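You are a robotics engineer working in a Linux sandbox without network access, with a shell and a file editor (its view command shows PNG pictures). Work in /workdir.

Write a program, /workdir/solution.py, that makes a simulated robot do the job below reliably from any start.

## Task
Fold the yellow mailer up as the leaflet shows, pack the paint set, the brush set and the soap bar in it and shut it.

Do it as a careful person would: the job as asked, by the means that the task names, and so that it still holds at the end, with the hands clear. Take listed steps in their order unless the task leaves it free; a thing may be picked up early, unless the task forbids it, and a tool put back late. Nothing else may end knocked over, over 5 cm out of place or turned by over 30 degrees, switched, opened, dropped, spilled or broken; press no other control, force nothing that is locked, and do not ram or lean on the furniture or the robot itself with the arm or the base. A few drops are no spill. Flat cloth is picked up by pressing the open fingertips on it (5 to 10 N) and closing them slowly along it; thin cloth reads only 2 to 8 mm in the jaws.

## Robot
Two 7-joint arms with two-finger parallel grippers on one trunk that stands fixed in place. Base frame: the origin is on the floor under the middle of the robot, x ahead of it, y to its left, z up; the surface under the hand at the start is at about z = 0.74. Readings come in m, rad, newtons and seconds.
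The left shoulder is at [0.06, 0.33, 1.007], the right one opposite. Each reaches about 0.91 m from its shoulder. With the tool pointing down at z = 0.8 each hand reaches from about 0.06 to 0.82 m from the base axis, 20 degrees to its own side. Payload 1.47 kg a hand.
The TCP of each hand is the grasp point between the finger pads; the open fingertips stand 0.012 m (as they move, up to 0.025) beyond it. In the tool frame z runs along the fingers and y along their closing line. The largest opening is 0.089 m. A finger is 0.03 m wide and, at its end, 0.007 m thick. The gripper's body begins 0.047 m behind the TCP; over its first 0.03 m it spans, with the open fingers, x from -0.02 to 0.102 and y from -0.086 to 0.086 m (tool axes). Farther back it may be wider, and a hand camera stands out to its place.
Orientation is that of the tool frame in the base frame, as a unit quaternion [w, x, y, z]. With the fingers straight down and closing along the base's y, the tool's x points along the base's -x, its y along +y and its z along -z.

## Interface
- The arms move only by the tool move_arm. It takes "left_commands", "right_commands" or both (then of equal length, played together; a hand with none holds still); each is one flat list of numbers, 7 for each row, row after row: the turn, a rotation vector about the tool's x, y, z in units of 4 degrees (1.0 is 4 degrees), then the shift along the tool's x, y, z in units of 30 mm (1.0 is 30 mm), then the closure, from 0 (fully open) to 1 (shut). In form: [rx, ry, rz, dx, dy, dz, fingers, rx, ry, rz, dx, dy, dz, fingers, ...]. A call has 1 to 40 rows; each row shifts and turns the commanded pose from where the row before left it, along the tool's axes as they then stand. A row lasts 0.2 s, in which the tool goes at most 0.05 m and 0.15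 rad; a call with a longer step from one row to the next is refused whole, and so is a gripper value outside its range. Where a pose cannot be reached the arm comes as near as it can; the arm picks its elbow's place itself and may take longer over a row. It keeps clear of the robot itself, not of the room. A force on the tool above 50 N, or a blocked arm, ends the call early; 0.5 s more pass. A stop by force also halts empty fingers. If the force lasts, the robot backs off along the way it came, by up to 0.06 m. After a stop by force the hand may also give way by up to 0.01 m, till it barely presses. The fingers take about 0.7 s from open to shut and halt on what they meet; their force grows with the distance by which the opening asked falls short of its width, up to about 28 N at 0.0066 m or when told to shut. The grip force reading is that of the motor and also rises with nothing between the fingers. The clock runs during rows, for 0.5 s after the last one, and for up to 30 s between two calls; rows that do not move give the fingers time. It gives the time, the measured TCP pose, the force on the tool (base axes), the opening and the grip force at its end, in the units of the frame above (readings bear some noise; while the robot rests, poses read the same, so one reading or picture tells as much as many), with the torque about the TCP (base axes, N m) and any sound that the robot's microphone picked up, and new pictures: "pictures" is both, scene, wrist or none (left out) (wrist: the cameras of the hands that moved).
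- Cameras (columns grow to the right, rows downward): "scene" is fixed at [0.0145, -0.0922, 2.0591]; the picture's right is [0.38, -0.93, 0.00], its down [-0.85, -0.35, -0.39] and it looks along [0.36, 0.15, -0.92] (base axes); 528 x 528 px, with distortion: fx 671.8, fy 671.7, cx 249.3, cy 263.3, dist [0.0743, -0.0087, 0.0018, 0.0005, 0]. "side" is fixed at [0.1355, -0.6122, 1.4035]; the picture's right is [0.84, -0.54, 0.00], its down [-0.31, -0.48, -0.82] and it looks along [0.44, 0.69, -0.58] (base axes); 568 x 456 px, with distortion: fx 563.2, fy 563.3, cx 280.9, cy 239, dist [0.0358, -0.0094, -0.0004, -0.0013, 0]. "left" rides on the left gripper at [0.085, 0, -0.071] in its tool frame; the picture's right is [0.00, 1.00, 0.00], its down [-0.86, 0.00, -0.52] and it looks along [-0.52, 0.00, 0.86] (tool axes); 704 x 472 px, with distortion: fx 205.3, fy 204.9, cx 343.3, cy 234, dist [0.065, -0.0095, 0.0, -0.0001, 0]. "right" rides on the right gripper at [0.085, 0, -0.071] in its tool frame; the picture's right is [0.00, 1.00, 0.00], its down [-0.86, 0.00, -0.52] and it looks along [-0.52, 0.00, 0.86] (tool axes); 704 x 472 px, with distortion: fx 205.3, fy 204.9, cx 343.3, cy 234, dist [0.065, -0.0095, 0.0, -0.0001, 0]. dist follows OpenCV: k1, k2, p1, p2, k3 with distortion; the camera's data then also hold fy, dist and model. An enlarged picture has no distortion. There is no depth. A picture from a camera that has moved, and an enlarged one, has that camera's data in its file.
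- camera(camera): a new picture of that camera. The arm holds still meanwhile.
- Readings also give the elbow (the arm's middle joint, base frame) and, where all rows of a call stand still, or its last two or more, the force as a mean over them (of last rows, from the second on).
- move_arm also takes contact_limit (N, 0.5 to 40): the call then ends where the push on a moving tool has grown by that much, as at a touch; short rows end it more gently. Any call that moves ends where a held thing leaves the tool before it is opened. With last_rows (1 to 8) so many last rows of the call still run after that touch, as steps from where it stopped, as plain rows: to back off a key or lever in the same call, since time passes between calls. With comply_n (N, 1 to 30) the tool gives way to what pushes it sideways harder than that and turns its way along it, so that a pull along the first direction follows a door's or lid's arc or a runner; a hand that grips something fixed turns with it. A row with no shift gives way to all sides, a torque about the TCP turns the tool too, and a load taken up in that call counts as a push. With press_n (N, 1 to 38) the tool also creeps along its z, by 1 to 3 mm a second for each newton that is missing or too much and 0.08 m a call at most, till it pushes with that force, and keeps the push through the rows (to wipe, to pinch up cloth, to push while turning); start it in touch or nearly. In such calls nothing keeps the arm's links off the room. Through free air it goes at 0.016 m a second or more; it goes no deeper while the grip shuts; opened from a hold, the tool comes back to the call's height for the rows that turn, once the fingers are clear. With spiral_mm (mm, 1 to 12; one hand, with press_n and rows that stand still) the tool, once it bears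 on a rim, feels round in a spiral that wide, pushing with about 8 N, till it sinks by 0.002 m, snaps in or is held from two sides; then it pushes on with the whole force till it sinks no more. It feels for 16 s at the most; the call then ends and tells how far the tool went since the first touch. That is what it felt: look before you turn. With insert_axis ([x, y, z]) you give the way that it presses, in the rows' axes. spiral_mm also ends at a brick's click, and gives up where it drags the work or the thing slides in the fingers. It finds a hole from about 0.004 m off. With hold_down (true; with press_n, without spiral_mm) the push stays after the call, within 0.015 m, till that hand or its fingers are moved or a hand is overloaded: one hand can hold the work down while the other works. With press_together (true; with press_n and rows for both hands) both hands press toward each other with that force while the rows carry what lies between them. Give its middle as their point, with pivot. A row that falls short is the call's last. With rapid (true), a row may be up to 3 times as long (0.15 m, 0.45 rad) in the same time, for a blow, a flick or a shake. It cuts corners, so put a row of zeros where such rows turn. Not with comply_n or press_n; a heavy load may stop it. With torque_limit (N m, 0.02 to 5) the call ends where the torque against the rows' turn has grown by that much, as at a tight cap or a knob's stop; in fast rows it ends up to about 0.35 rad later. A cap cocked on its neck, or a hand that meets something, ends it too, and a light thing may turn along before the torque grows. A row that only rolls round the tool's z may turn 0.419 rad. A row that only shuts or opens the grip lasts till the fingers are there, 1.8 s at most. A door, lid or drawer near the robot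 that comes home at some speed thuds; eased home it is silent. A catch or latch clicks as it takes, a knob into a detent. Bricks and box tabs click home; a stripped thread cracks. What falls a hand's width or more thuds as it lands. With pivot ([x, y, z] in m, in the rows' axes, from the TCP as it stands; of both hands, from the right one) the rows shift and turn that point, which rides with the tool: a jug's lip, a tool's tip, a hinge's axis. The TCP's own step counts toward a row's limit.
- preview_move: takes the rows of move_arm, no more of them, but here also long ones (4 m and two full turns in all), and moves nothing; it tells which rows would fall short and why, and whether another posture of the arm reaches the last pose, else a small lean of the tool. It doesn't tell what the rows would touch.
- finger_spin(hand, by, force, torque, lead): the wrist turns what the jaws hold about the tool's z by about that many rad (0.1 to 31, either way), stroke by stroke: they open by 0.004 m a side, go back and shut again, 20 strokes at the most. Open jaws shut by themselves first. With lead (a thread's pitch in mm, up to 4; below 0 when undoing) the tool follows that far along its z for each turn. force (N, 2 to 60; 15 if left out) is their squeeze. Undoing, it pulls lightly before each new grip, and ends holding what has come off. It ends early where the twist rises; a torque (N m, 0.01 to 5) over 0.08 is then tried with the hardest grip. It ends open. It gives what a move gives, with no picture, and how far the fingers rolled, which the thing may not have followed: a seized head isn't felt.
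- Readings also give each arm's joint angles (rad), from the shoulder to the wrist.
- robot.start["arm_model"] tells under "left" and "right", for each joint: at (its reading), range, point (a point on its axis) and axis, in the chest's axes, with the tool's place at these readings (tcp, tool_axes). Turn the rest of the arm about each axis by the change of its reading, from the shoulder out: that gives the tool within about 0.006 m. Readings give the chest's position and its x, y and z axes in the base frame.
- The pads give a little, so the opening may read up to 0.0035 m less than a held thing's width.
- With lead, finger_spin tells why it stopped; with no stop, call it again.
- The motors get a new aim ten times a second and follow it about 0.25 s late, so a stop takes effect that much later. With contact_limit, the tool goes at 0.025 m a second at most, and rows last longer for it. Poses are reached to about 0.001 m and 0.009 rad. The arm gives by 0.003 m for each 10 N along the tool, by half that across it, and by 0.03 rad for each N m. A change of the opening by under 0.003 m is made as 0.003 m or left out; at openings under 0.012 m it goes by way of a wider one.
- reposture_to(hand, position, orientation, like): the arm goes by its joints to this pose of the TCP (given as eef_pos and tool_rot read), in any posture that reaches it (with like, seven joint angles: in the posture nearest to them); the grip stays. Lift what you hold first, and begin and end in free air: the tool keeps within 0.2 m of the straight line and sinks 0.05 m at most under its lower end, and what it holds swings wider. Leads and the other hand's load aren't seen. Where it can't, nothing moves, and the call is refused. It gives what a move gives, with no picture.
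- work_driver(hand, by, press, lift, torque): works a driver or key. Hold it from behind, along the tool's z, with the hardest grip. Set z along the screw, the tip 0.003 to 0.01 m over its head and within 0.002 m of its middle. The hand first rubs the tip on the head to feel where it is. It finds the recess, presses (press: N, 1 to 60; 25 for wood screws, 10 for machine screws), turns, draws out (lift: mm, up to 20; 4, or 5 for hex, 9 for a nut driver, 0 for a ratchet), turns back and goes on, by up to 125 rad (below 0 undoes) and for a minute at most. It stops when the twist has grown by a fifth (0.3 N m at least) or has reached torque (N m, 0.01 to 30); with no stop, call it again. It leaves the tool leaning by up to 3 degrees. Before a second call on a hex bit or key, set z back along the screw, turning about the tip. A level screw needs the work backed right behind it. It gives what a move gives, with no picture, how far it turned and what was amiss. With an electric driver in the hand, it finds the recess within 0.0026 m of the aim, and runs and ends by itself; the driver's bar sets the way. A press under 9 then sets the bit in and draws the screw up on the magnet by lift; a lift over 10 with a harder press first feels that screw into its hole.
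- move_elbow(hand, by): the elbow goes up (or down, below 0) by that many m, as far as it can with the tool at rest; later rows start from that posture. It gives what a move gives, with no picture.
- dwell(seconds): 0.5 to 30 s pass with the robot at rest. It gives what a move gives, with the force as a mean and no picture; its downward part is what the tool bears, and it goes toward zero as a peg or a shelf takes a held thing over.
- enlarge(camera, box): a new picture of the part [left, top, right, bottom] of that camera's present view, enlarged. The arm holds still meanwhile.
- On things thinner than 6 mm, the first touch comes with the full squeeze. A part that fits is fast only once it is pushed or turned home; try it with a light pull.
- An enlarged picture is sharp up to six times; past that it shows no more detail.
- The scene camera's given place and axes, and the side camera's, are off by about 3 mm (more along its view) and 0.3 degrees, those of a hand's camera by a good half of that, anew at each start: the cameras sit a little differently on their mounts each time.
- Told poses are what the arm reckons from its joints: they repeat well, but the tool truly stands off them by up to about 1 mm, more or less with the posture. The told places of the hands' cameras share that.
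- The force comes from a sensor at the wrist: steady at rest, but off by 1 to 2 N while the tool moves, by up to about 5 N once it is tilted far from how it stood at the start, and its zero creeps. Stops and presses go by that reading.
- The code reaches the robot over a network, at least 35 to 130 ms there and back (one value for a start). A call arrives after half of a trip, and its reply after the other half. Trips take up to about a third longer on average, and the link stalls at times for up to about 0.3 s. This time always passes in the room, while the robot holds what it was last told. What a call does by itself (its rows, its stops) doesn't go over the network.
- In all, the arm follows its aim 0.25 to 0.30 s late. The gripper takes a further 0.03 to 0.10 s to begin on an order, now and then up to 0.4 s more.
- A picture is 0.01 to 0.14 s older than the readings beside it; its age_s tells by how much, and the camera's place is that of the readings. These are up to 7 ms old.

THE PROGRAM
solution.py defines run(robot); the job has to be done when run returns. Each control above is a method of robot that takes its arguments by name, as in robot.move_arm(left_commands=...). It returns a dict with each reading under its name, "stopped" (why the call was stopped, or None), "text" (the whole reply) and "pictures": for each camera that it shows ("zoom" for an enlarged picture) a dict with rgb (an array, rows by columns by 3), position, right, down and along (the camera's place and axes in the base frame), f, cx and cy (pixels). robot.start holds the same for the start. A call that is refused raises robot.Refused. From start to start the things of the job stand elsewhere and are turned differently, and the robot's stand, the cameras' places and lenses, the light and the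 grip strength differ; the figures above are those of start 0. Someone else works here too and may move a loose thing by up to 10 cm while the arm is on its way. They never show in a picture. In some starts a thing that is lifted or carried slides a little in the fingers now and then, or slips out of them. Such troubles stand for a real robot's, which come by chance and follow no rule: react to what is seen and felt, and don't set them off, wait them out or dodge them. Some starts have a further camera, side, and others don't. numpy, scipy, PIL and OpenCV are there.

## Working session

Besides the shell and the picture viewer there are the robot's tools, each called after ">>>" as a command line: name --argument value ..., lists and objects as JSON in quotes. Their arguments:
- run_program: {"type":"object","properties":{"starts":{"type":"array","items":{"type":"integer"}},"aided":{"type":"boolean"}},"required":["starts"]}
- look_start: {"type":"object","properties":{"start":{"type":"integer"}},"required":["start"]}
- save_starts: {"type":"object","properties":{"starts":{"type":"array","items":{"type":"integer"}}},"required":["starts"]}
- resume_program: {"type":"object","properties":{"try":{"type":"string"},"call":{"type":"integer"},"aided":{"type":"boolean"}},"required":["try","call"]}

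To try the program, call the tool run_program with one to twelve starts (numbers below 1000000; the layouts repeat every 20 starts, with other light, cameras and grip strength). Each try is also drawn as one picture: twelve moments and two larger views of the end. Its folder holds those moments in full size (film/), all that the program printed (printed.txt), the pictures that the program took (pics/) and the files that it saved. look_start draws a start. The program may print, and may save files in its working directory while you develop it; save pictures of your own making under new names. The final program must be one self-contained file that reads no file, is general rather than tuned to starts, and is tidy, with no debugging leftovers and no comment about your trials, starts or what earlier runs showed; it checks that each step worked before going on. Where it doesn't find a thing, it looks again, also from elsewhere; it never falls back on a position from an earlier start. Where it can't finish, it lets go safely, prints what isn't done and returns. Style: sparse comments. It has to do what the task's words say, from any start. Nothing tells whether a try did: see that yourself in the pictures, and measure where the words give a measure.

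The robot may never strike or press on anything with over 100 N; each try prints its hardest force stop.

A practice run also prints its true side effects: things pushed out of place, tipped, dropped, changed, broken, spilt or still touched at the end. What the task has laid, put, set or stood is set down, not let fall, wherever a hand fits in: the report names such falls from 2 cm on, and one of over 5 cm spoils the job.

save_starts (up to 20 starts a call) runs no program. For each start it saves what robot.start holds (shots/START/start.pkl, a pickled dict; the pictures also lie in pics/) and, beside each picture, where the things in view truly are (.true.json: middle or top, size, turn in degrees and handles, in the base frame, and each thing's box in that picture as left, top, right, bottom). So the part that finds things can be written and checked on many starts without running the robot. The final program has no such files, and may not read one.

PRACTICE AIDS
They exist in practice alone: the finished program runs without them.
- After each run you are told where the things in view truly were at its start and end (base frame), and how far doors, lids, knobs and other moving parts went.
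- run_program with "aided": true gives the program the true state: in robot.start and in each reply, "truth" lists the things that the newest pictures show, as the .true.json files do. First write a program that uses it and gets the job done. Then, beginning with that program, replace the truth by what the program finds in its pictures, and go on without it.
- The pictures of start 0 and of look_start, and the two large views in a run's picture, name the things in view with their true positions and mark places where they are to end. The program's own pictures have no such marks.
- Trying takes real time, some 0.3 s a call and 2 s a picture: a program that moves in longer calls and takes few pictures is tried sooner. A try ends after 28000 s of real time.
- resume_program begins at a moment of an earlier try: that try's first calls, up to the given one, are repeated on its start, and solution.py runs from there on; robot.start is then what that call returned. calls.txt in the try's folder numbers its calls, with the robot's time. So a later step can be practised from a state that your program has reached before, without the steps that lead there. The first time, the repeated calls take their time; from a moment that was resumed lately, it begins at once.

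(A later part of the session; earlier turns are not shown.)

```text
truly, at the end (base frame, m): yellow mailer middle [0.539, -0.002, 0.741], turned -92.0 degrees; paint set middle [0.54, 0.016, 0.752], turned -2.0 degrees; yellow mailer inside top [0.543, -0.002, 0.743], turned -92.0 degrees; brush set middle [0.526, -0.005, 0.769], turned 87.0 degrees; soap bar middle [0.528, -0.052, 0.752], turned 177.0 degrees; yellow mailer right wall top middle [0.537, -0.092, 0.804], turned to 94.4 degrees (shut 90.0, open 0.0); yellow mailer left wall top middle [0.542, 0.088, 0.804], turned to 93.6 degrees (shut 90.0, open 0.0); yellow mailer right front ear middle [0.503, -0.091, 0.772], turned to 89.5 degrees (shut 90.0, open 0.0); yellow mailer left front ear middle [0.508, 0.089, 0.772], turned to 89.5 degrees (shut 90.0, open 0.0); yellow mailer right outer wall middle [0.537, -0.096, 0.773], turned to 89.6 degrees (shut 90.0, open 0.0); yellow mailer right lid wing middle [0.538, -0.085, 0.779], turned to 88.3 degrees (shut 90.0, open 0.0); yellow mailer left outer wall middle [0.542, 0.091, 0.773], turned to 89.6 degrees (shut 90.0, open 0.0); yellow mailer right inner wall middle [0.537, -0.089, 0.773], turned to 85.7 degrees (shut 90.0, open 0.0); yellow mailer left lid wing middle [0.542, 0.08, 0.779], turned to 89.0 degrees (shut 90.0, open 0.0); yellow mailer left inner wall middle [0.542, 0.084, 0.773], turned to 85.7 degrees (shut 90.0, open 0.0); yellow mailer right back ear middle [0.571, -0.093, 0.771], turned to 89.6 degrees (shut 90.0, open 0.0)
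truly, parts that move: yellow mailer left front ear turns from 90 (shut) to 0 (open) degrees: -0 at the start, -0.2 to 148.8 on the way, 89.5 at the end; yellow mailer left inner wall turns from 90 (shut) to 0 (open) degrees: 0 at the start, 0 to 109.6 on the way, 85.7 at the end; yellow mailer left wall top turns from 90 (shut) to 0 (open) degrees: 0 at the start, 0 to 98.4 on the way, 93.6 at the end; yellow mailer left outer wall turns from 90 (shut) to 0 (open) degrees: 0 at the start, 0 to 90.4 on the way, 89.6 at the end; yellow mailer right front ear turns from 90 (shut) to 0 (open) degrees: -0 at the start, -0.3 to 148.3 on the way, 89.5 at the end; yellow mailer front wall turns from 90 (shut) to 0 (open) degrees: 0 at the start, 0 to 134.4 on the way, 89.7 at the end; yellow mailer right outer wall turns from 90 (shut) to 0 (open) degrees: 0 at the start, 0 to 93.5 on the way, 89.6 at the end; yellow mailer right wall top turns from 90 (shut) to 0 (open) degrees: 0 at the start, 0 to 98.1 on the way, 94.4 at the end
shut lid: the lid doesn't stay shut
The mailer is packed and shut.

start 65: the program ran to its end; ended at 1039 s after 512 calls; force stops 0; side effects: kit box on the floor; picture: runs/079_start65/film.png
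truly, at the start (base frame, m): yellow mailer middle [0.525, -0.076, 0.741], turned -88.0 degrees; paint set middle [0.626, 0.279, 0.749], turned -51.0 degrees; yellow mailer inside top [0.529, -0.076, 0.743], turned -88.0 degrees; brush set middle [0.714, -0.3, 0.748], turned -80.0 degrees; soap bar middle [0.684, 0.174, 0.749], turned -9.0 degrees; yellow mailer right wall top middle [0.532, -0.236, 0.741], turned to 0.0 degrees (shut 90.0, open 0.0); yellow mailer right inner wall middle [0.533, -0.27, 0.741], turned to 0.0 degrees (shut 90.0, open 0.0); yellow mailer right outer wall middle [0.53, -0.201, 0.741], turned to 0.0 degrees (shut 90.0, open 0.0); yellow mailer right front ear middle [0.438, -0.197, 0.741], turned to -0.0 degrees (shut 90.0, open 0.0); yellow mailer left inner wall middle [0.517, 0.118, 0.741], turned to 0.0 degrees (shut 90.0, open 0.0); yellow mailer right back ear middle [0.621, -0.189, 0.741], turned to 0.0 degrees (shut 90.0, open 0.0); yellow mailer left wall top middle [0.518, 0.084, 0.741], turned to 0.0 degrees (shut 90.0, open 0.0); yellow mailer front wall middle [0.432, -0.08, 0.741], turned to 0.0 degrees (shut 90.0, open 0.0); yellow mailer left outer wall middle [0.519, 0.049, 0.741], turned to 0.0 degrees (shut 90.0, open 0.0); yellow mailer left front ear middle [0.428, 0.037, 0.741], turned to -0.0 degrees (shut 90.0, open 0.0); yellow mailer back wall middle [0.618, -0.072, 0.741], turned to -0.0 degrees (shut 90.0, open 0.0)
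truly, at the end (base frame, m): yellow mailer middle [0.248, 0.252, 0.063], turned -74.0 degrees; paint set middle [0.523, 0.504, 0.749], turned 0.0 degrees; brush set middle [0.522, -0.411, 0.748], turned 0.0 degrees; soap bar middle [0.31, 0.216, 0.012], turned 16.0 degrees
truly, parts that move: yellow mailer right wall top turns from 90 (shut) to 0 (open) degrees: 0 at the start, 0 to 99 on the way, 91.4 at the end; yellow mailer right inner wall turns from 90 (shut) to 0 (open) degrees: 0 at the start, 0 to 108.9 on the way, 88 at the end; yellow mailer right outer wall turns from 90 (shut) to 0 (open) degrees: 0 at the start, 0 to 92.5 on the way, 89.6 at the end; yellow mailer right front ear turns from 90 (shut) to 0 (open) degrees: -0 at the start, -0.3 to 149.5 on the way, 89.5 at the end; yellow mailer left inner wall turns from 90 (shut) to 0 (open) degrees: 0 at the start, 0 to 109.2 on the way, 85.5 at the end; yellow mailer right back ear turns from 90 (shut) to 0 (open) degrees: 0 at the start, -1.2 to 151 on the way, 89.6 at the end; yellow mailer left wall top turns from 90 (shut) to 0 (open) degrees: 0 at the start, 0 to 98.4 on the way, 94.9 at the end; yellow mailer front wall turns from 90 (shut) to 0 (open) degrees: 0 at the start, 0 to 134.3 on the way, 89.5 at the end
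raise front: stopped in row 2 (left hand): the held thing left the tool; the commanded pose is now the measured one
pack: stopped in row 37 (left hand): the held thing left the tool; the commanded pose is now the measured one
pack: stopped in row 22 (left hand): the held thing left the tool; the commanded pose is now the measured one
pack: stopped in row 6 (left hand): the held thing left the tool; the commanded pose is now the measured one
pack: the soap bar couldn't be picked up
pack: the soap bar couldn't be picked up
pack: the soap bar couldn't be picked up
pack: the mailer isn't seen as it should be
Not done: pack the soap bar; pack the paint set; pack the brush set; fold the lid's wings in; tuck the lid in

start 67: the program ran to its end; ended at 1278 s after 590 calls; force stops 0; side effects: none; picture: runs/079_start67/film.png
truly, at the start (base frame, m): yellow mailer middle [0.434, 0.061, 0.741], turned -92.0 degrees; paint set middle [0.402, 0.424, 0.749], turned -21.0 degrees; yellow mailer inside top [0.438, 0.061, 0.743], turned -92.0 degrees; brush set middle [0.354, -0.272, 0.748], turned -60.0 degrees; soap bar middle [0.509, 0.372, 0.749], turned -100.0 degrees; yellow mailer right outer wall middle [0.428, -0.064, 0.741], turned to 0.0 degrees (shut 90.0, open 0.0); yellow mailer right front ear middle [0.337, -0.052, 0.741], turned to -0.0 degrees (shut 90.0, open 0.0); yellow mailer right wall top middle [0.427, -0.098, 0.741], turned to 0.0 degrees (shut 90.0, open 0.0); yellow mailer right inner wall middle [0.426, -0.133, 0.741], turned to 0.0 degrees (shut 90.0, open 0.0); yellow mailer left inner wall middle [0.442, 0.255, 0.741], turned to 0.0 degrees (shut 90.0, open 0.0); yellow mailer left wall top middle [0.44, 0.221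, 0.741], turned to 0.0 degrees (shut 90.0, open 0.0); yellow mailer front wall middle [0.341, 0.065, 0.741], turned to 0.0 degrees (shut 90.0, open 0.0); yellow mailer right back ear middle [0.52, -0.06, 0.741], turned to 0.0 degrees (shut 90.0, open 0.0); yellow mailer left outer wall middle [0.439, 0.186, 0.741], turned to 0.0 degrees (shut 90.0, open 0.0); yellow mailer left front ear middle [0.347, 0.182, 0.741], turned to -0.0 degrees (shut 90.0, open 0.0); yellow mailer back wall middle [0.527, 0.057, 0.741], turned to -0.0 degrees (shut 90.0, open 0.0)
truly, at the end (base frame, m): yellow mailer middle [0.539, 0.005, 0.741], turned -89.0 degrees; paint set middle [0.535, 0.024, 0.752], turned -178.0 degrees; brush set middle [0.527, 0.003, 0.769], turned -88.0 degrees; soap bar middle [0.531, -0.044, 0.752], turned 1.0 degrees; yellow mailer left wall top middle [0.537, 0.096, 0.804], turned to 93.6 degrees (shut 90.0, open 0.0); yellow mailer left lid wing middle [0.533, 0.088, 0.796], turned to 88.7 degrees (shut 90.0, open 0.0); yellow mailer left front ear middle [0.504, 0.095, 0.771], turned to 89.6 degrees (shut 90.0, open 0.0); yellow mailer right wall top middle [0.54, -0.085, 0.804], turned to 94.0 degrees (shut 90.0, open 0.0); yellow mailer left outer wall middle [0.537, 0.099, 0.773], turned to 89.6 degrees (shut 90.0, open 0.0); yellow mailer right front ear middle [0.507, -0.085, 0.771], turned to 89.6 degrees (shut 90.0, open 0.0); yellow mailer right lid wing middle [0.536, -0.077, 0.796], turned to 88.1 degrees (shut 90.0, open 0.0); yellow mailer left inner wall middle [0.537, 0.092, 0.773], turned to 85.7 degrees (shut 90.0, open 0.0); yellow mailer right outer wall middle [0.54, -0.088, 0.773], turned to 89.6 degrees (shut 90.0, open 0.0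); yellow mailer right inner wall middle [0.54, -0.081, 0.773], turned to 86.1 degrees (shut 90.0, open 0.0); yellow mailer left back ear middle [0.571, 0.096, 0.771], turned to 89.6 degrees (shut 90.0, open 0.0); yellow mailer right back ear middle [0.574, -0.084, 0.771], turned to 89.6 degrees (shut 90.0, open 0.0)
truly, parts that move: yellow mailer right outer wall turns from 90 (shut) to 0 (open) degrees: 0 at the start, 0 to 93.3 on the way, 89.6 at the end; yellow mailer right front ear turns from 90 (shut) to 0 (open) degrees: -0 at the start, -0.2 to 149.2 on the way, 89.6 at the end; yellow mailer right wall top turns from 90 (shut) to 0 (open) degrees: 0 at the start, 0 to 98.8 on the way, 94 at the end; yellow mailer right inner wall turns from 90 (shut) to 0 (open) degrees: 0 at the start, 0 to 108.7 on the way, 86.1 at the end; yellow mailer left inner wall turns from 90 (shut) to 0 (open) degrees: 0 at the start, 0 to 109.4 on the way, 85.7 at the end; yellow mailer left wall top turns from 90 (shut) to 0 (open) degrees: 0 at the start, -0.1 to 98.3 on the way, 93.6 at the end; yellow mailer front wall turns from 90 (shut) to 0 (open) degrees: 0 at the start, 0 to 133.9 on the way, 90.7 at the end; yellow mailer right back ear turns from 90 (shut) to 0 (open) degrees: 0 at the start, -1.2 to 153.3 on the way, 89.6 at the end
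shut lid: the lid doesn't stay shut
shut lid: the lid doesn't stay shut
shut lid: the lid doesn't stay shut
shut lid: the lid doesn't stay shut
shut lid: the lid doesn't stay shut
shut lid: the lid doesn't stay shut
shut lid: the lid doesn't stay shut
Not done: tuck the lid in

start 69: the program ran to its end; ended at 973 s after 424 calls; force stops 2, the hardest at 72 N; side effects: none; picture: runs/079_start69/film.png
truly, at the start (base frame, m): yellow mailer middle [0.59, 0.009, 0.741], turned -129.0 degrees; paint set middle [0.59, 0.293, 0.749], turned 24.0 degrees; yellow mailer inside top [0.593, 0.007, 0.743], turned -129.0 degrees; brush set middle [0.58, -0.431, 0.748], turned 9.0 degrees; soap bar middle [0.772, 0.337, 0.749], turned 107.0 degrees; yellow mailer right inner wall middle [0.467, -0.141, 0.741], turned to 0.0 degrees (shut 90.0, open 0.0); yellow mailer right wall top middle [0.489, -0.114, 0.741], turned to 0.0 degrees (shut 90.0, open 0.0); yellow mailer right front ear middle [0.445, -0.023, 0.741], turned to -0.0 degrees (shut 90.0, open 0.0); yellow mailer front wall middle [0.519, 0.068, 0.741], turned to 0.0 degrees (shut 90.0, open 0.0); yellow mailer right outer wall middle [0.511, -0.087, 0.741], turned to 0.0 degrees (shut 90.0, open 0.0); yellow mailer left front ear middle [0.594, 0.158, 0.741], turned to -0.0 degrees (shut 90.0, open 0.0); yellow mailer right back ear middle [0.587, -0.14, 0.741], turned to 0.0 degrees (shut 90.0, open 0.0); yellow mailer left outer wall middle [0.67, 0.106, 0.741], turned to 0.0 degrees (shut 90.0, open 0.0); yellow mailer left wall top middle [0.692, 0.133, 0.741], turned to 0.0 degrees (shut 90.0, open 0.0); yellow mailer left inner wall middle [0.714, 0.159, 0.741], turned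 to 0.0 degrees (shut 90.0, open 0.0); yellow mailer back wall middle [0.662, -0.05, 0.741], turned to -0.0 degrees (shut 90.0, open 0.0)
truly, at the end (base frame, m): yellow mailer middle [0.52, 0.231, 0.793], turned -165.0 degrees; paint set middle [0.525, 0.41, 0.749], turned 0.0 degrees; yellow mailer inside top [0.52, 0.228, 0.791], turned -165.0 degrees; brush set middle [0.58, -0.431, 0.748], turned 9.0 degrees; soap bar middle [0.52, 0.51, 0.749], turned -180.0 degrees; yellow mailer front wall middle [0.517, 0.241, 0.866], turned to 80.9 degrees (shut 90.0, open 0.0); yellow mailer right front ear middle [0.431, 0.201, 0.844], turned to 82.5 degrees (shut 90.0, open 0.0); yellow mailer right outer wall middle [0.414, 0.183, 0.805], turned to 47.4 degrees (shut 90.0, open 0.0); yellow mailer right inner wall middle [0.429, 0.152, 0.828], turned to 70.7 degrees (shut 90.0, open 0.0); yellow mailer right wall top middle [0.399, 0.156, 0.82], turned to 40.1 degrees (shut 90.0, open 0.0); yellow mailer left front ear middle [0.612, 0.248, 0.845], turned to 82.2 degrees (shut 90.0, open 0.0); yellow mailer right back ear middle [0.444, 0.153, 0.775], turned to 83.6 degrees (shut 90.0, open 0.0); yellow mailer left outer wall middle [0.641, 0.263, 0.794], turned to 0.4 degrees (shut 90.0, open 0.0); yellow mailer back wall middle [0.536, 0.169, 0.749], turned to 70.3 degrees (shut 90.0, open 0.0); yellow mailer left wall top middle [0.674, 0.272, 0.794], turned to 0.4 degrees (shut 90.0, open 0.0); yellow mailer left back ear middle [0.624, 0.2, 0.775], turned to 83.6 degrees (shut 90.0, open 0.0)
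truly, parts that move: yellow mailer right inner wall turns from 90 (shut) to 0 (open) degrees: 0 at the start, 0 to 119.2 on the way, 70.7 at the end; yellow mailer right wall top turns from 90 (shut) to 0 (open) degrees: 0 at the start, -0.1 to 75 on the way, 40.1 at the end; yellow mailer right front ear turns from 90 (shut) to 0 (open) degrees: -0 at the start, -0.6 to 149.6 on the way, 82.5 at the end; yellow mailer front wall turns from 90 (shut) to 0 (open) degrees: 0 at the start, 0 to 134.6 on the way, 80.9 at the end; yellow mailer right outer wall turns from 90 (shut) to 0 (open) degrees: 0 at the start, 0 to 93 on the way, 47.4 at the end; yellow mailer left front ear turns from 90 (shut) to 0 (open) degrees: -0 at the start, -0.6 to 149.1 on the way, 82.2 at the end; yellow mailer right back ear turns from 90 (shut) to 0 (open) degrees: 0 at the start, -1.3 to 151.8 on the way, 83.6 at the end; yellow mailer left outer wall turns from 90 (shut) to 0 (open) degrees: 0 at the start, 0 to 0.9 on the way, 0.4 at the end
roll side: the right wall has sprung open
roll side: the right wall has sprung open
roll side: stopped in row 4 (right hand): the force on the tool passed its limit at 72 N (the readings are from after the stop); the commanded pose is now the measured one
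roll side: the right inner wall is stuck
roll side: the mailer isn't seen as it should be
roll side: the mailer isn't seen as it should be
roll side: the mailer isn't seen as it should be
Not done: roll the right wall over and lock it; roll the left wall over and lock it; pack the soap bar; pack the paint set; pack the brush set; fold the lid's wings in; tuck the lid in

start 71: the program ran to its end; ended at 868 s after 390 calls; force stops 0; side effects: none; picture: runs/079_start71/film.png
truly, at the start (base frame, m): yellow mailer middle [0.454, -0.043, 0.741], turned -87.0 degrees; paint set middle [0.491, 0.246, 0.749], turned 61.0 degrees; yellow mailer inside top [0.458, -0.043, 0.743], turned -87.0 degrees; brush set middle [0.369, -0.49, 0.748], turned 85.0 degrees; soap bar middle [0.585, 0.145, 0.749], turned -108.0 degrees; yellow mailer right back ear middle [0.551, -0.155, 0.741], turned to 0.0 degrees (shut 90.0, open 0.0); yellow mailer right inner wall middle [0.464, -0.237, 0.741], turned to 0.0 degrees (shut 90.0, open 0.0); yellow mailer right wall top middle [0.462, -0.202, 0.741], turned to 0.0 degrees (shut 90.0, open 0.0); yellow mailer right lid wing middle [0.644, -0.138, 0.741], turned to 0.0 degrees (shut 90.0, open 0.0); yellow mailer right outer wall middle [0.46, -0.168, 0.741], turned to 0.0 degrees (shut 90.0, open 0.0); yellow mailer left inner wall middle [0.444, 0.151, 0.741], turned to 0.0 degrees (shut 90.0, open 0.0); yellow mailer left wall top middle [0.445, 0.117, 0.741], turned to 0.0 degrees (shut 90.0, open 0.0); yellow mailer left outer wall middle [0.447, 0.082, 0.741], turned to 0.0 degrees (shut 90.0, open 0.0); yellow mailer back wall middle [0.547, -0.038, 0.741], turned to -0.0 degrees (shut 90.0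, open 0.0); yellow mailer right front ear middle [0.368, -0.165, 0.741], turned to -0.0 degrees (shut 90.0, open 0.0); yellow mailer lid middle [0.638, -0.033, 0.741], turned to -0.0 degrees (shut 90.0, open 0.0)
truly, at the end (base frame, m): yellow mailer middle [0.524, -0.003, 0.741], turned -89.0 degrees; paint set middle [0.524, 0.014, 0.752], turned -179.0 degrees; yellow mailer inside top [0.528, -0.003, 0.743], turned -89.0 degrees; brush set middle [0.512, -0.006, 0.769], turned 90.0 degrees; soap bar middle [0.517, -0.054, 0.752], turned -180.0 degrees; yellow mailer right wall top middle [0.525, -0.093, 0.804], turned to 92.8 degrees (shut 90.0, open 0.0); yellow mailer left wall top middle [0.523, 0.087, 0.804], turned to 93.2 degrees (shut 90.0, open 0.0); yellow mailer right front ear middle [0.491, -0.094, 0.772], turned to 89.5 degrees (shut 90.0, open 0.0); yellow mailer left front ear middle [0.488, 0.087, 0.772], turned to 89.5 degrees (shut 90.0, open 0.0); yellow mailer right outer wall middle [0.525, -0.096, 0.773], turned to 89.6 degrees (shut 90.0, open 0.0); yellow mailer left outer wall middle [0.523, 0.091, 0.773], turned to 89.6 degrees (shut 90.0, open 0.0); yellow mailer right lid wing middle [0.526, -0.085, 0.779], turned to 89.0 degrees (shut 90.0, open 0.0); yellow mailer right inner wall middle [0.525, -0.089, 0.773], turned to 86.6 degrees (shut 90.0, open 0.0); yellow mailer left lid wing middle [0.523, 0.079, 0.779], turned to 89.0 degrees (shut 90.0, open 0.0); yellow mailer left inner wall middle [0.523, 0.083, 0.773], turned to 86.2 degrees (shut 90.0, open 0.0); yellow mailer right back ear middle [0.559, -0.093, 0.771], turned to 89.6 degrees (shut 90.0, open 0.0)
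truly, parts that move: yellow mailer right back ear turns from 90 (shut) to 0 (open) degrees: 0 at the start, -1.3 to 151.4 on the way, 89.6 at the end; yellow mailer right inner wall turns from 90 (shut) to 0 (open) degrees: 0 at the start, 0 to 110.7 on the way, 86.6 at the end; yellow mailer right wall top turns from 90 (shut) to 0 (open) degrees: 0 at the start, 0 to 98.1 on the way, 92.8 at the end; yellow mailer right lid wing turns from 90 (shut) to 0 (open) degrees: 0 at the start, 0 to 94.9 on the way, 89 at the end; yellow mailer right outer wall turns from 90 (shut) to 0 (open) degrees: 0 at the start, 0 to 92.1 on the way, 89.6 at the end; yellow mailer left inner wall turns from 90 (shut) to 0 (open) degrees: 0 at the start, 0 to 109.5 on the way, 86.2 at the end; yellow mailer left wall top turns from 90 (shut) to 0 (open) degrees: 0 at the start, 0 to 98.8 on the way, 93.2 at the end; yellow mailer left outer wall turns from 90 (shut) to 0 (open) degrees: 0 at the start, 0 to 90.4 on the way, 89.6 at the end
The mailer is packed and shut.

start 73: the program ran to its end; ended at 867 s after 413 calls; force stops 0; side effects: none; picture: runs/079_start73/film.png
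truly, at the start (base frame, m): yellow mailer middle [0.402, -0.008, 0.741], turned -65.0 degrees; paint set middle [0.495, 0.432, 0.749], turned 66.0 degrees; yellow mailer inside top [0.406, -0.007, 0.743], turned -65.0 degrees; brush set middle [0.376, -0.388, 0.748], turned -108.0 degrees; soap bar middle [0.515, 0.271, 0.749], turned -168.0 degrees; yellow mailer right outer wall middle [0.455, -0.121, 0.741], turned to 0.0 degrees (shut 90.0, open 0.0); yellow mailer right wall top middle [0.47, -0.153, 0.741], turned to 0.0 degrees (shut 90.0, open 0.0); yellow mailer left lid wing middle [0.525, 0.166, 0.741], turned to 0.0 degrees (shut 90.0, open 0.0); yellow mailer right back ear middle [0.535, -0.075, 0.741], turned to 0.0 degrees (shut 90.0, open 0.0); yellow mailer right inner wall middle [0.485, -0.184, 0.741], turned to 0.0 degrees (shut 90.0, open 0.0); yellow mailer right front ear middle [0.369, -0.154, 0.741], turned to -0.0 degrees (shut 90.0, open 0.0); yellow mailer left back ear middle [0.435, 0.137, 0.741], turned to 0.0 degrees (shut 90.0, open 0.0); yellow mailer back wall middle [0.486, 0.031, 0.741], turned to -0.0 degrees (shut 90.0, open 0.0); yellow mailer front wall middle [0.318, -0.048, 0.741], turned to 0.0 degrees (shut 90.0, open 0.0); yellow mailer left inner wall middle [0.319, 0.167, 0.741], turned to 0.0 degrees (shut 90.0, open 0.0); yellow mailer right lid wing middle [0.615, -0.025, 0.741], turned to 0.0 degrees (shut 90.0, open 0.0)
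truly, at the end (base frame, m): yellow mailer middle [0.526, -0.002, 0.741], turned -89.0 degrees; paint set middle [0.527, 0.014, 0.752], turned -179.0 degrees; yellow mailer inside top [0.53, -0.002, 0.743], turned -89.0 degrees; brush set middle [0.515, -0.006, 0.769], turned 90.0 degrees; soap bar middle [0.52, -0.054, 0.752], turned 0.0 degrees; yellow mailer right wall top middle [0.528, -0.092, 0.804], turned to 92.8 degrees (shut 90.0, open 0.0); yellow mailer left wall top middle [0.525, 0.088, 0.804], turned to 93.0 degrees (shut 90.0, open 0.0); yellow mailer right front ear middle [0.493, -0.093, 0.772], turned to 89.5 degrees (shut 90.0, open 0.0); yellow mailer left front ear middle [0.491, 0.087, 0.772], turned to 89.5 degrees (shut 90.0, open 0.0); yellow mailer right outer wall middle [0.528, -0.096, 0.773], turned to 89.6 degrees (shut 90.0, open 0.0); yellow mailer left outer wall middle [0.525, 0.091, 0.773], turned to 89.6 degrees (shut 90.0, open 0.0); yellow mailer right lid wing middle [0.528, -0.085, 0.779], turned to 89.0 degrees (shut 90.0, open 0.0); yellow mailer right inner wall middle [0.528, -0.089, 0.773], turned to 86.5 degrees (shut 90.0, open 0.0); yellow mailer left lid wing middle [0.525, 0.08, 0.779], turned to 89.0 degrees (shut 90.0, open 0.0); yellow mailer left inner wall middle [0.525, 0.084, 0.773], turned to 86.3 degrees (shut 90.0, open 0.0); yellow mailer right back ear middle [0.561, -0.092, 0.771], turned to 89.6 degrees (shut 90.0, open 0.0)
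truly, parts that move: yellow mailer right outer wall turns from 90 (shut) to 0 (open) degrees: 0 at the start, 0 to 92.8 on the way, 89.6 at the end; yellow mailer right wall top turns from 90 (shut) to 0 (open) degrees: 0 at the start, 0 to 98.2 on the way, 92.8 at the end; yellow mailer left lid wing turns from 90 (shut) to 0 (open) degrees: 0 at the start, -0.5 to 93.7 on the way, 89 at the end; yellow mailer right back ear turns from 90 (shut) to 0 (open) degrees: 0 at the start, -1.3 to 150.9 on the way, 89.6 at the end; yellow mailer right inner wall turns from 90 (shut) to 0 (open) degrees: 0 at the start, 0 to 108.9 on the way, 86.5 at the end; yellow mailer right front ear turns from 90 (shut) to 0 (open) degrees: -0 at the start, -0.3 to 148.3 on the way, 89.5 at the end; yellow mailer left back ear turns from 90 (shut) to 0 (open) degrees: 0 at the start, -1.3 to 151.7 on the way, 89.5 at the end; yellow mailer back wall turns from 90 (shut) to 0 (open) degrees: -0 at the start, -0 to 136.1 on the way, 91.1 at the end
The mailer is packed and shut.

start 75: the program ran to its end; ended at 849 s after 419 calls; force stops 0; side effects: none; picture: runs/079_start75/film.png
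truly, at the start (base frame, m): yellow mailer middle [0.558, 0.07, 0.741], turned -85.0 degrees; paint set middle [0.697, 0.336, 0.749], turned 89.0 degrees; yellow mailer inside top [0.562, 0.07, 0.743], turned -85.0 degrees; brush set middle [0.516, -0.281, 0.748], turned -173.0 degrees; soap bar middle [0.584, 0.476, 0.749], turned 77.0 degrees; yellow mailer right front ear middle [0.476, -0.055, 0.741], turned to -0.0 degrees (shut 90.0, open 0.0); yellow mailer right inner wall middle [0.574, -0.124, 0.741], turned to 0.0 degrees (shut 90.0, open 0.0); yellow mailer right wall top middle [0.571, -0.09, 0.741], turned to 0.0 degrees (shut 90.0, open 0.0); yellow mailer right outer wall middle [0.568, -0.055, 0.741], turned to 0.0 degrees (shut 90.0, open 0.0); yellow mailer front wall middle [0.466, 0.062, 0.741], turned to 0.0 degrees (shut 90.0, open 0.0); yellow mailer right back ear middle [0.659, -0.04, 0.741], turned to 0.0 degrees (shut 90.0, open 0.0); yellow mailer back wall middle [0.651, 0.077, 0.741], turned to -0.0 degrees (shut 90.0, open 0.0); yellow mailer left front ear middle [0.458, 0.179, 0.741], turned to -0.0 degrees (shut 90.0, open 0.0); yellow mailer right lid wing middle [0.752, -0.02, 0.741], turned to 0.0 degrees (shut 90.0, open 0.0); yellow mailer left outer wall middle [0.548, 0.194, 0.741], turned to 0.0 degrees (shut 90.0, open 0.0); yellow mailer lid middle [0.742, 0.085, 0.741], turned to -0.0 degrees (shut 90.0, open 0.0)
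truly, at the end (base frame, m): yellow mailer middle [0.525, -0.001, 0.741], turned -90.0 degrees; paint set middle [0.528, 0.016, 0.752], turned 180.0 degrees; yellow mailer inside top [0.529, -0.001, 0.743], turned -90.0 degrees; brush set middle [0.514, -0.005, 0.769], turned 90.0 degrees; soap bar middle [0.516, -0.053, 0.752], turned 180.0 degrees; yellow mailer right wall top middle [0.525, -0.091, 0.804], turned to 92.0 degrees (shut 90.0, open 0.0); yellow mailer left wall top middle [0.525, 0.089, 0.804], turned to 93.2 degrees (shut 90.0, open 0.0); yellow mailer right front ear middle [0.491, -0.091, 0.772], turned to 89.5 degrees (shut 90.0, open 0.0); yellow mailer left front ear middle [0.491, 0.089, 0.772], turned to 89.5 degrees (shut 90.0, open 0.0); yellow mailer right outer wall middle [0.525, -0.095, 0.773], turned to 89.6 degrees (shut 90.0, open 0.0); yellow mailer left outer wall middle [0.525, 0.092, 0.773], turned to 89.6 degrees (shut 90.0, open 0.0); yellow mailer right lid wing middle [0.526, -0.084, 0.779], turned to 89.0 degrees (shut 90.0, open 0.0); yellow mailer right inner wall middle [0.525, -0.088, 0.773], turned to 87.4 degrees (shut 90.0, open 0.0); yellow mailer left lid wing middle [0.525, 0.081, 0.779], turned to 89.0 degrees (shut 90.0, open 0.0); yellow mailer left inner wall middle [0.525, 0.085, 0.773], turned to 86.2 degrees (shut 90.0, open 0.0); yellow mailer right back ear middle [0.559, -0.091, 0.771], turned to 89.6 degrees (shut 90.0, open 0.0)
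truly, parts that move: yellow mailer right front ear turns from 90 (shut) to 0 (open) degrees: -0 at the start, -0.5 to 149.3 on the way, 89.5 at the end; yellow mailer right inner wall turns from 90 (shut) to 0 (open) degrees: 0 at the start, 0 to 110.2 on the way, 87.4 at the end; yellow mailer right wall top turns from 90 (shut) to 0 (open) degrees: 0 at the start, 0 to 97.9 on the way, 92 at the end; yellow mailer right outer wall turns from 90 (shut) to 0 (open) degrees: 0 at the start, 0 to 92.2 on the way, 89.6 at the end; yellow mailer front wall turns from 90 (shut) to 0 (open) degrees: 0 at the start, 0 to 134.5 on the way, 89.3 at the end; yellow mailer right back ear turns from 90 (shut) to 0 (open) degrees: 0 at the start, -1.3 to 151.9 on the way, 89.6 at the end; yellow mailer back wall turns from 90 (shut) to 0 (open) degrees: -0 at the start, -0 to 135.2 on the way, 91.1 at the end; yellow mailer left front ear turns from 90 (shut) to 0 (open) degrees: -0 at the start, -0.5 to 149.6 on the way, 89.5 at the end
raise back: stopped in row 7 (right hand): the held thing left the tool; the commanded pose is now the measured one
pack: stopped in row 7 (left hand): the held thing left the tool; the commanded pose is now the measured one
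The mailer is packed and shut.

start 77: the program ran to its end; ended at 1419 s after 600 calls; force stops 0; side effects: none; picture: runs/079_start77/film.png
truly, at the start (base frame, m): yellow mailer middle [0.474, 0.013, 0.741], turned -60.0 degrees; paint set middle [0.462, 0.258, 0.749], turned 58.0 degrees; yellow mailer inside top [0.477, 0.015, 0.743], turned -60.0 degrees; brush set middle [0.459, -0.476, 0.748], turned -21.0 degrees; soap bar middle [0.602, 0.367, 0.749], turned 167.0 degrees; yellow mailer right inner wall middle [0.571, -0.155, 0.741], turned to 0.0 degrees (shut 90.0, open 0.0); yellow mailer right wall top middle [0.554, -0.125, 0.741], turned to 0.0 degrees (shut 90.0, open 0.0); yellow mailer right outer wall middle [0.536, -0.095, 0.741], turned to 0.0 degrees (shut 90.0, open 0.0); yellow mailer right front ear middle [0.453, -0.135, 0.741], turned to -0.0 degrees (shut 90.0, open 0.0); yellow mailer right back ear middle [0.612, -0.043, 0.741], turned to 0.0 degrees (shut 90.0, open 0.0); yellow mailer left wall top middle [0.394, 0.151, 0.741], turned to 0.0 degrees (shut 90.0, open 0.0); yellow mailer left inner wall middle [0.376, 0.181, 0.741], turned to 0.0 degrees (shut 90.0, open 0.0); yellow mailer left outer wall middle [0.411, 0.121, 0.741], turned to 0.0 degrees (shut 90.0, open 0.0); yellow mailer left back ear middle [0.494, 0.16, 0.741], turned to 0.0 degrees (shut 90.0, open 0.0); yellow mailer left front ear middle [0.336, 0.068, 0.741], turned to -0.0 degrees (shut 90.0, open 0.0); yellow mailer right lid wing middle [0.687, 0.015, 0.741], turned to 0.0 degrees (shut 90.0, open 0.0)
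truly, at the end (base frame, m): yellow mailer middle [0.561, -0.052, 0.741], turned -105.0 degrees; paint set middle [0.52, 0.504, 0.749], turned 0.0 degrees; yellow mailer inside top [0.565, -0.053, 0.743], turned -105.0 degrees; brush set middle [0.459, -0.476, 0.748], turned -21.0 degrees; soap bar middle [0.521, 0.41, 0.749], turned -180.0 degrees; yellow mailer right lid wing middle [0.597, -0.17, 0.865], turned to 0.1 degrees (shut 90.0, open 0.0); yellow mailer right wall top middle [0.537, -0.139, 0.804], turned to 90.9 degrees (shut 90.0, open 0.0); yellow mailer right front ear middle [0.503, -0.129, 0.773], turned to 89.5 degrees (shut 90.0, open 0.0); yellow mailer right outer wall middle [0.537, -0.142, 0.773], turned to 89.6 degrees (shut 90.0, open 0.0); yellow mailer right inner wall middle [0.538, -0.135, 0.773], turned to 88.5 degrees (shut 90.0, open 0.0); yellow mailer right back ear middle [0.571, -0.148, 0.773], turned to 89.5 degrees (shut 90.0, open 0.0); yellow mailer tuck flap middle [0.627, -0.07, 0.952], turned to -0.6 degrees (shut 90.0, open 0.0); yellow mailer lid middle [0.624, -0.069, 0.864], turned to -0.2 degrees (shut 90.0, open 0.0); yellow mailer left wall top middle [0.596, 0.077, 0.794], turned to 30.0 degrees (shut 90.0, open 0.0); yellow mailer left inner wall middle [0.589, 0.051, 0.813], turned to 69.6 degrees (shut 90.0, open 0.0); yellow mailer front wall middle [0.5, -0.035, 0.773], turned to 87.9 degrees (shut 90.0, open 0.0)
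truly, parts that move: yellow mailer right inner wall turns from 90 (shut) to 0 (open) degrees: 0 at the start, 0 to 108.5 on the way, 88.5 at the end; yellow mailer right wall top turns from 90 (shut) to 0 (open) degrees: 0 at the start, -0.1 to 98.8 on the way, 90.9 at the end; yellow mailer right outer wall turns from 90 (shut) to 0 (open) degrees: 0 at the start, 0 to 92.6 on the way, 89.6 at the end; yellow mailer right front ear turns from 90 (shut) to 0 (open) degrees: -0 at the start, -0.6 to 149.7 on the way, 89.5 at the end; yellow mailer right back ear turns from 90 (shut) to 0 (open) degrees: 0 at the start, -1.2 to 152.1 on the way, 89.5 at the end; yellow mailer left wall top turns from 90 (shut) to 0 (open) degrees: 0 at the start, -0.3 to 99 on the way, 30 at the end; yellow mailer left inner wall turns from 90 (shut) to 0 (open) degrees: 0 at the start, 0 to 123.6 on the way, 69.6 at the end; yellow mailer left outer wall turns from 90 (shut) to 0 (open) degrees: 0 at the start, 0 to 90.4 on the way, 51.6 at the end
roll side: the left inner wall is stuck
roll side: the left hand fell short
roll side: the left inner wall is stuck
roll side: the left wall has sprung open
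roll side: the left wall has sprung open
roll side: the left wall has sprung open
roll side: the left wall has sprung open
Not done: roll the left wall over and lock it; pack the soap bar; pack the paint set; pack the brush set; fold the lid's wings in; tuck the lid in

start 83: the program ran to its end; ended at 793 s after 380 calls; force stops 0; side effects: none; picture: runs/079_start83/film.png
truly, at the start (base frame, m): yellow mailer middle [0.495, 0.018, 0.741], turned -100.0 degrees; paint set middle [0.428, 0.251, 0.749], turned 168.0 degrees; yellow mailer inside top [0.499, 0.018, 0.743], turned -100.0 degrees; brush set middle [0.632, -0.39, 0.748], turned 110.0 degrees; soap bar middle [0.57, 0.439, 0.749], turned -48.0 degrees; yellow mailer left inner wall middle [0.53, 0.209, 0.741], turned to 0.0 degrees (shut 90.0, open 0.0); yellow mailer left wall top middle [0.524, 0.176, 0.741], turned to 0.0 degrees (shut 90.0, open 0.0); yellow mailer left front ear middle [0.426, 0.15, 0.741], turned to -0.0 degrees (shut 90.0, open 0.0); yellow mailer left outer wall middle [0.517, 0.141, 0.741], turned to 0.0 degrees (shut 90.0, open 0.0); yellow mailer right wall top middle [0.466, -0.139, 0.741], turned to 0.0 degrees (shut 90.0, open 0.0); yellow mailer right inner wall middle [0.46, -0.173, 0.741], turned to 0.0 degrees (shut 90.0, open 0.0); yellow mailer right outer wall middle [0.472, -0.105, 0.741], turned to 0.0 degrees (shut 90.0, open 0.0); yellow mailer right front ear middle [0.384, -0.081, 0.741], turned to -0.0 degrees (shut 90.0, open 0.0); yellow mailer left back ear middle [0.606, 0.117, 0.741], turned to 0.0 degrees (shut 90.0, open 0.0); yellow mailer right back ear middle [0.564, -0.114, 0.741], turned to 0.0 degrees (shut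 90.0, open 0.0); yellow mailer front wall middle [0.404, 0.035, 0.741], turned to 0.0 degrees (shut 90.0, open 0.0)
truly, at the end (base frame, m): yellow mailer middle [0.526, -0.001, 0.741], turned -89.0 degrees; paint set middle [0.522, 0.017, 0.752], turned 1.0 degrees; yellow mailer inside top [0.53, -0.001, 0.743], turned -89.0 degrees; brush set middle [0.516, -0.002, 0.769], turned 91.0 degrees; soap bar middle [0.522, -0.053, 0.752], turned -179.0 degrees; yellow mailer right wall top middle [0.528, -0.091, 0.804], turned to 92.3 degrees (shut 90.0, open 0.0); yellow mailer left wall top middle [0.525, 0.089, 0.804], turned to 92.9 degrees (shut 90.0, open 0.0); yellow mailer right front ear middle [0.494, -0.092, 0.772], turned to 89.5 degrees (shut 90.0, open 0.0); yellow mailer left front ear middle [0.49, 0.089, 0.772], turned to 89.5 degrees (shut 90.0, open 0.0); yellow mailer left outer wall middle [0.524, 0.093, 0.773], turned to 89.6 degrees (shut 90.0, open 0.0); yellow mailer right outer wall middle [0.528, -0.094, 0.773], turned to 89.6 degrees (shut 90.0, open 0.0); yellow mailer right lid wing middle [0.528, -0.083, 0.779], turned to 89.0 degrees (shut 90.0, open 0.0); yellow mailer left lid wing middle [0.525, 0.082, 0.779], turned to 89.0 degrees (shut 90.0, open 0.0); yellow mailer right inner wall middle [0.528, -0.087, 0.773], turned to 87.1 degrees (shut 90.0, open 0.0); yellow mailer left inner wall middle [0.525, 0.086, 0.773], turned to 86.5 degrees (shut 90.0, open 0.0); yellow mailer left back ear middle [0.558, 0.09, 0.771], turned to 89.6 degrees (shut 90.0, open 0.0)
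truly, parts that move: yellow mailer left inner wall turns from 90 (shut) to 0 (open) degrees: 0 at the start, 0 to 109.6 on the way, 86.5 at the end; yellow mailer left wall top turns from 90 (shut) to 0 (open) degrees: 0 at the start, -0.1 to 98.9 on the way, 92.9 at the end; yellow mailer left front ear turns from 90 (shut) to 0 (open) degrees: -0 at the start, -0.3 to 150.7 on the way, 89.5 at the end; yellow mailer left outer wall turns from 90 (shut) to 0 (open) degrees: 0 at the start, 0 to 90.4 on the way, 89.6 at the end; yellow mailer right wall top turns from 90 (shut) to 0 (open) degrees: 0 at the start, -0.1 to 98.1 on the way, 92.3 at the end; yellow mailer right inner wall turns from 90 (shut) to 0 (open) degrees: 0 at the start, 0 to 106.6 on the way, 87.1 at the end; yellow mailer right outer wall turns from 90 (shut) to 0 (open) degrees: 0 at the start, 0 to 92.6 on the way, 89.6 at the end; yellow mailer right front ear turns from 90 (shut) to 0 (open) degrees: -0 at the start, -0.3 to 147.4 on the way, 89.5 at the end
The mailer is packed and shut.

start 86: the program ran to its end; ended at 1157 s after 599 calls; force stops 1, the hardest at 50 N; side effects: none; picture: runs/079_start86/film.png
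truly, at the start (base frame, m): yellow mailer middle [0.494, -0.164, 0.741], turned 3.0 degrees; paint set middle [0.519, 0.212, 0.749], turned 34.0 degrees; yellow mailer inside top [0.494, -0.16, 0.743], turned 3.0 degrees; brush set middle [0.481, -0.538, 0.748], turned -144.0 degrees; soap bar middle [0.384, 0.183, 0.749], turned -144.0 degrees; yellow mailer tuck flap middle [0.48, 0.108, 0.741], turned to -0.0 degrees (shut 90.0, open 0.0); yellow mailer lid middle [0.484, 0.02, 0.741], turned to -0.0 degrees (shut 90.0, open 0.0); yellow mailer left lid wing middle [0.379, 0.016, 0.741], turned to 0.0 degrees (shut 90.0, open 0.0); yellow mailer right lid wing middle [0.59, 0.027, 0.741], turned to 0.0 degrees (shut 90.0, open 0.0); yellow mailer front wall middle [0.499, -0.256, 0.741], turned to 0.0 degrees (shut 90.0, open 0.0); yellow mailer left front ear middle [0.382, -0.262, 0.741], turned to -0.0 degrees (shut 90.0, open 0.0); yellow mailer back wall middle [0.489, -0.071, 0.741], turned to -0.0 degrees (shut 90.0, open 0.0); yellow mailer left back ear middle [0.372, -0.078, 0.741], turned to 0.0 degrees (shut 90.0, open 0.0); yellow mailer right front ear middle [0.616, -0.249, 0.741], turned to -0.0 degrees (shut 90.0, open 0.0); yellow mailer right back ear middle [0.606, -0.066, 0.741], turned to 0.0 degrees (shut 90.0, open 0.0); yellow mailer left outer wall middle [0.369, -0.17, 0.741], turned to -0.0 degrees (shut 90.0, open 0.0)
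truly, at the end (base frame, m): yellow mailer middle [0.552, 0.011, 0.741], turned -94.0 degrees; paint set middle [0.551, 0.028, 0.752], turned 177.0 degrees; yellow mailer inside top [0.556, 0.011, 0.743], turned -94.0 degrees; brush set middle [0.538, 0.007, 0.769], turned 87.0 degrees; soap bar middle [0.539, -0.039, 0.752], turned -4.0 degrees; yellow mailer left wall top middle [0.557, 0.101, 0.804], turned to 93.7 degrees (shut 90.0, open 0.0); yellow mailer left lid wing middle [0.553, 0.094, 0.804], turned to 88.5 degrees (shut 90.0, open 0.0); yellow mailer left front ear middle [0.524, 0.103, 0.771], turned to 89.6 degrees (shut 90.0, open 0.0); yellow mailer right wall top middle [0.546, -0.079, 0.804], turned to 93.8 degrees (shut 90.0, open 0.0); yellow mailer left outer wall middle [0.558, 0.104, 0.773], turned to 89.6 degrees (shut 90.0, open 0.0); yellow mailer right lid wing middle [0.543, -0.071, 0.804], turned to 88.2 degrees (shut 90.0, open 0.0); yellow mailer left inner wall middle [0.557, 0.097, 0.773], turned to 85.6 degrees (shut 90.0, open 0.0); yellow mailer right front ear middle [0.512, -0.077, 0.771], turned to 89.6 degrees (shut 90.0, open 0.0); yellow mailer right outer wall middle [0.546, -0.082, 0.773], turned to 89.6 degrees (shut 90.0, open 0.0); yellow mailer tuck flap middle [0.475, 0.016, 0.839], turned to 38.4 degrees (shut 90.0, open 0.0); yellow mailer right inner wall middle [0.546, -0.076, 0.773], turned to 86.0 degrees (shut 90.0, open 0.0)
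truly, parts that move: yellow mailer tuck flap turns from 90 (shut) to 0 (open) degrees: -0 at the start, -0 to 107.3 on the way, 38.4 at the end; yellow mailer lid turns from 90 (shut) to 0 (open) degrees: -0 at the start, -1.5 to 87.4 on the way, 69.1 at the end; yellow mailer left lid wing turns from 90 (shut) to 0 (open) degrees: 0 at the start, -1.3 to 94.1 on the way, 88.5 at the end; yellow mailer right lid wing turns from 90 (shut) to 0 (open) degrees: 0 at the start, 0 to 93.6 on the way, 88.2 at the end; yellow mailer front wall turns from 90 (shut) to 0 (open) degrees: 0 at the start, 0 to 133.8 on the way, 90.6 at the end; yellow mailer left front ear turns from 90 (shut) to 0 (open) degrees: -0 at the start, -0 to 149.6 on the way, 89.6 at the end; yellow mailer back wall turns from 90 (shut) to 0 (open) degrees: -0 at the start, -0 to 136.2 on the way, 90 at the end; yellow mailer left back ear turns from 90 (shut) to 0 (open) degrees: 0 at the start, -1.4 to 151.6 on the way, 89.5 at the end
shut lid: stopped in row 12 (right hand): the force on the tool passed its limit at 50 N (the readings are from after the stop); the commanded pose is now the measured one
shut lid: the lid doesn't stay shut
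shut lid: the tuck flap isn't in the left hand
shut lid: the tuck flap isn't in the left hand
shut lid: the tuck flap isn't in the left hand
shut lid: the lid doesn't stay shut
shut lid: the tuck flap isn't in the left hand
Not done: tuck the lid in
```

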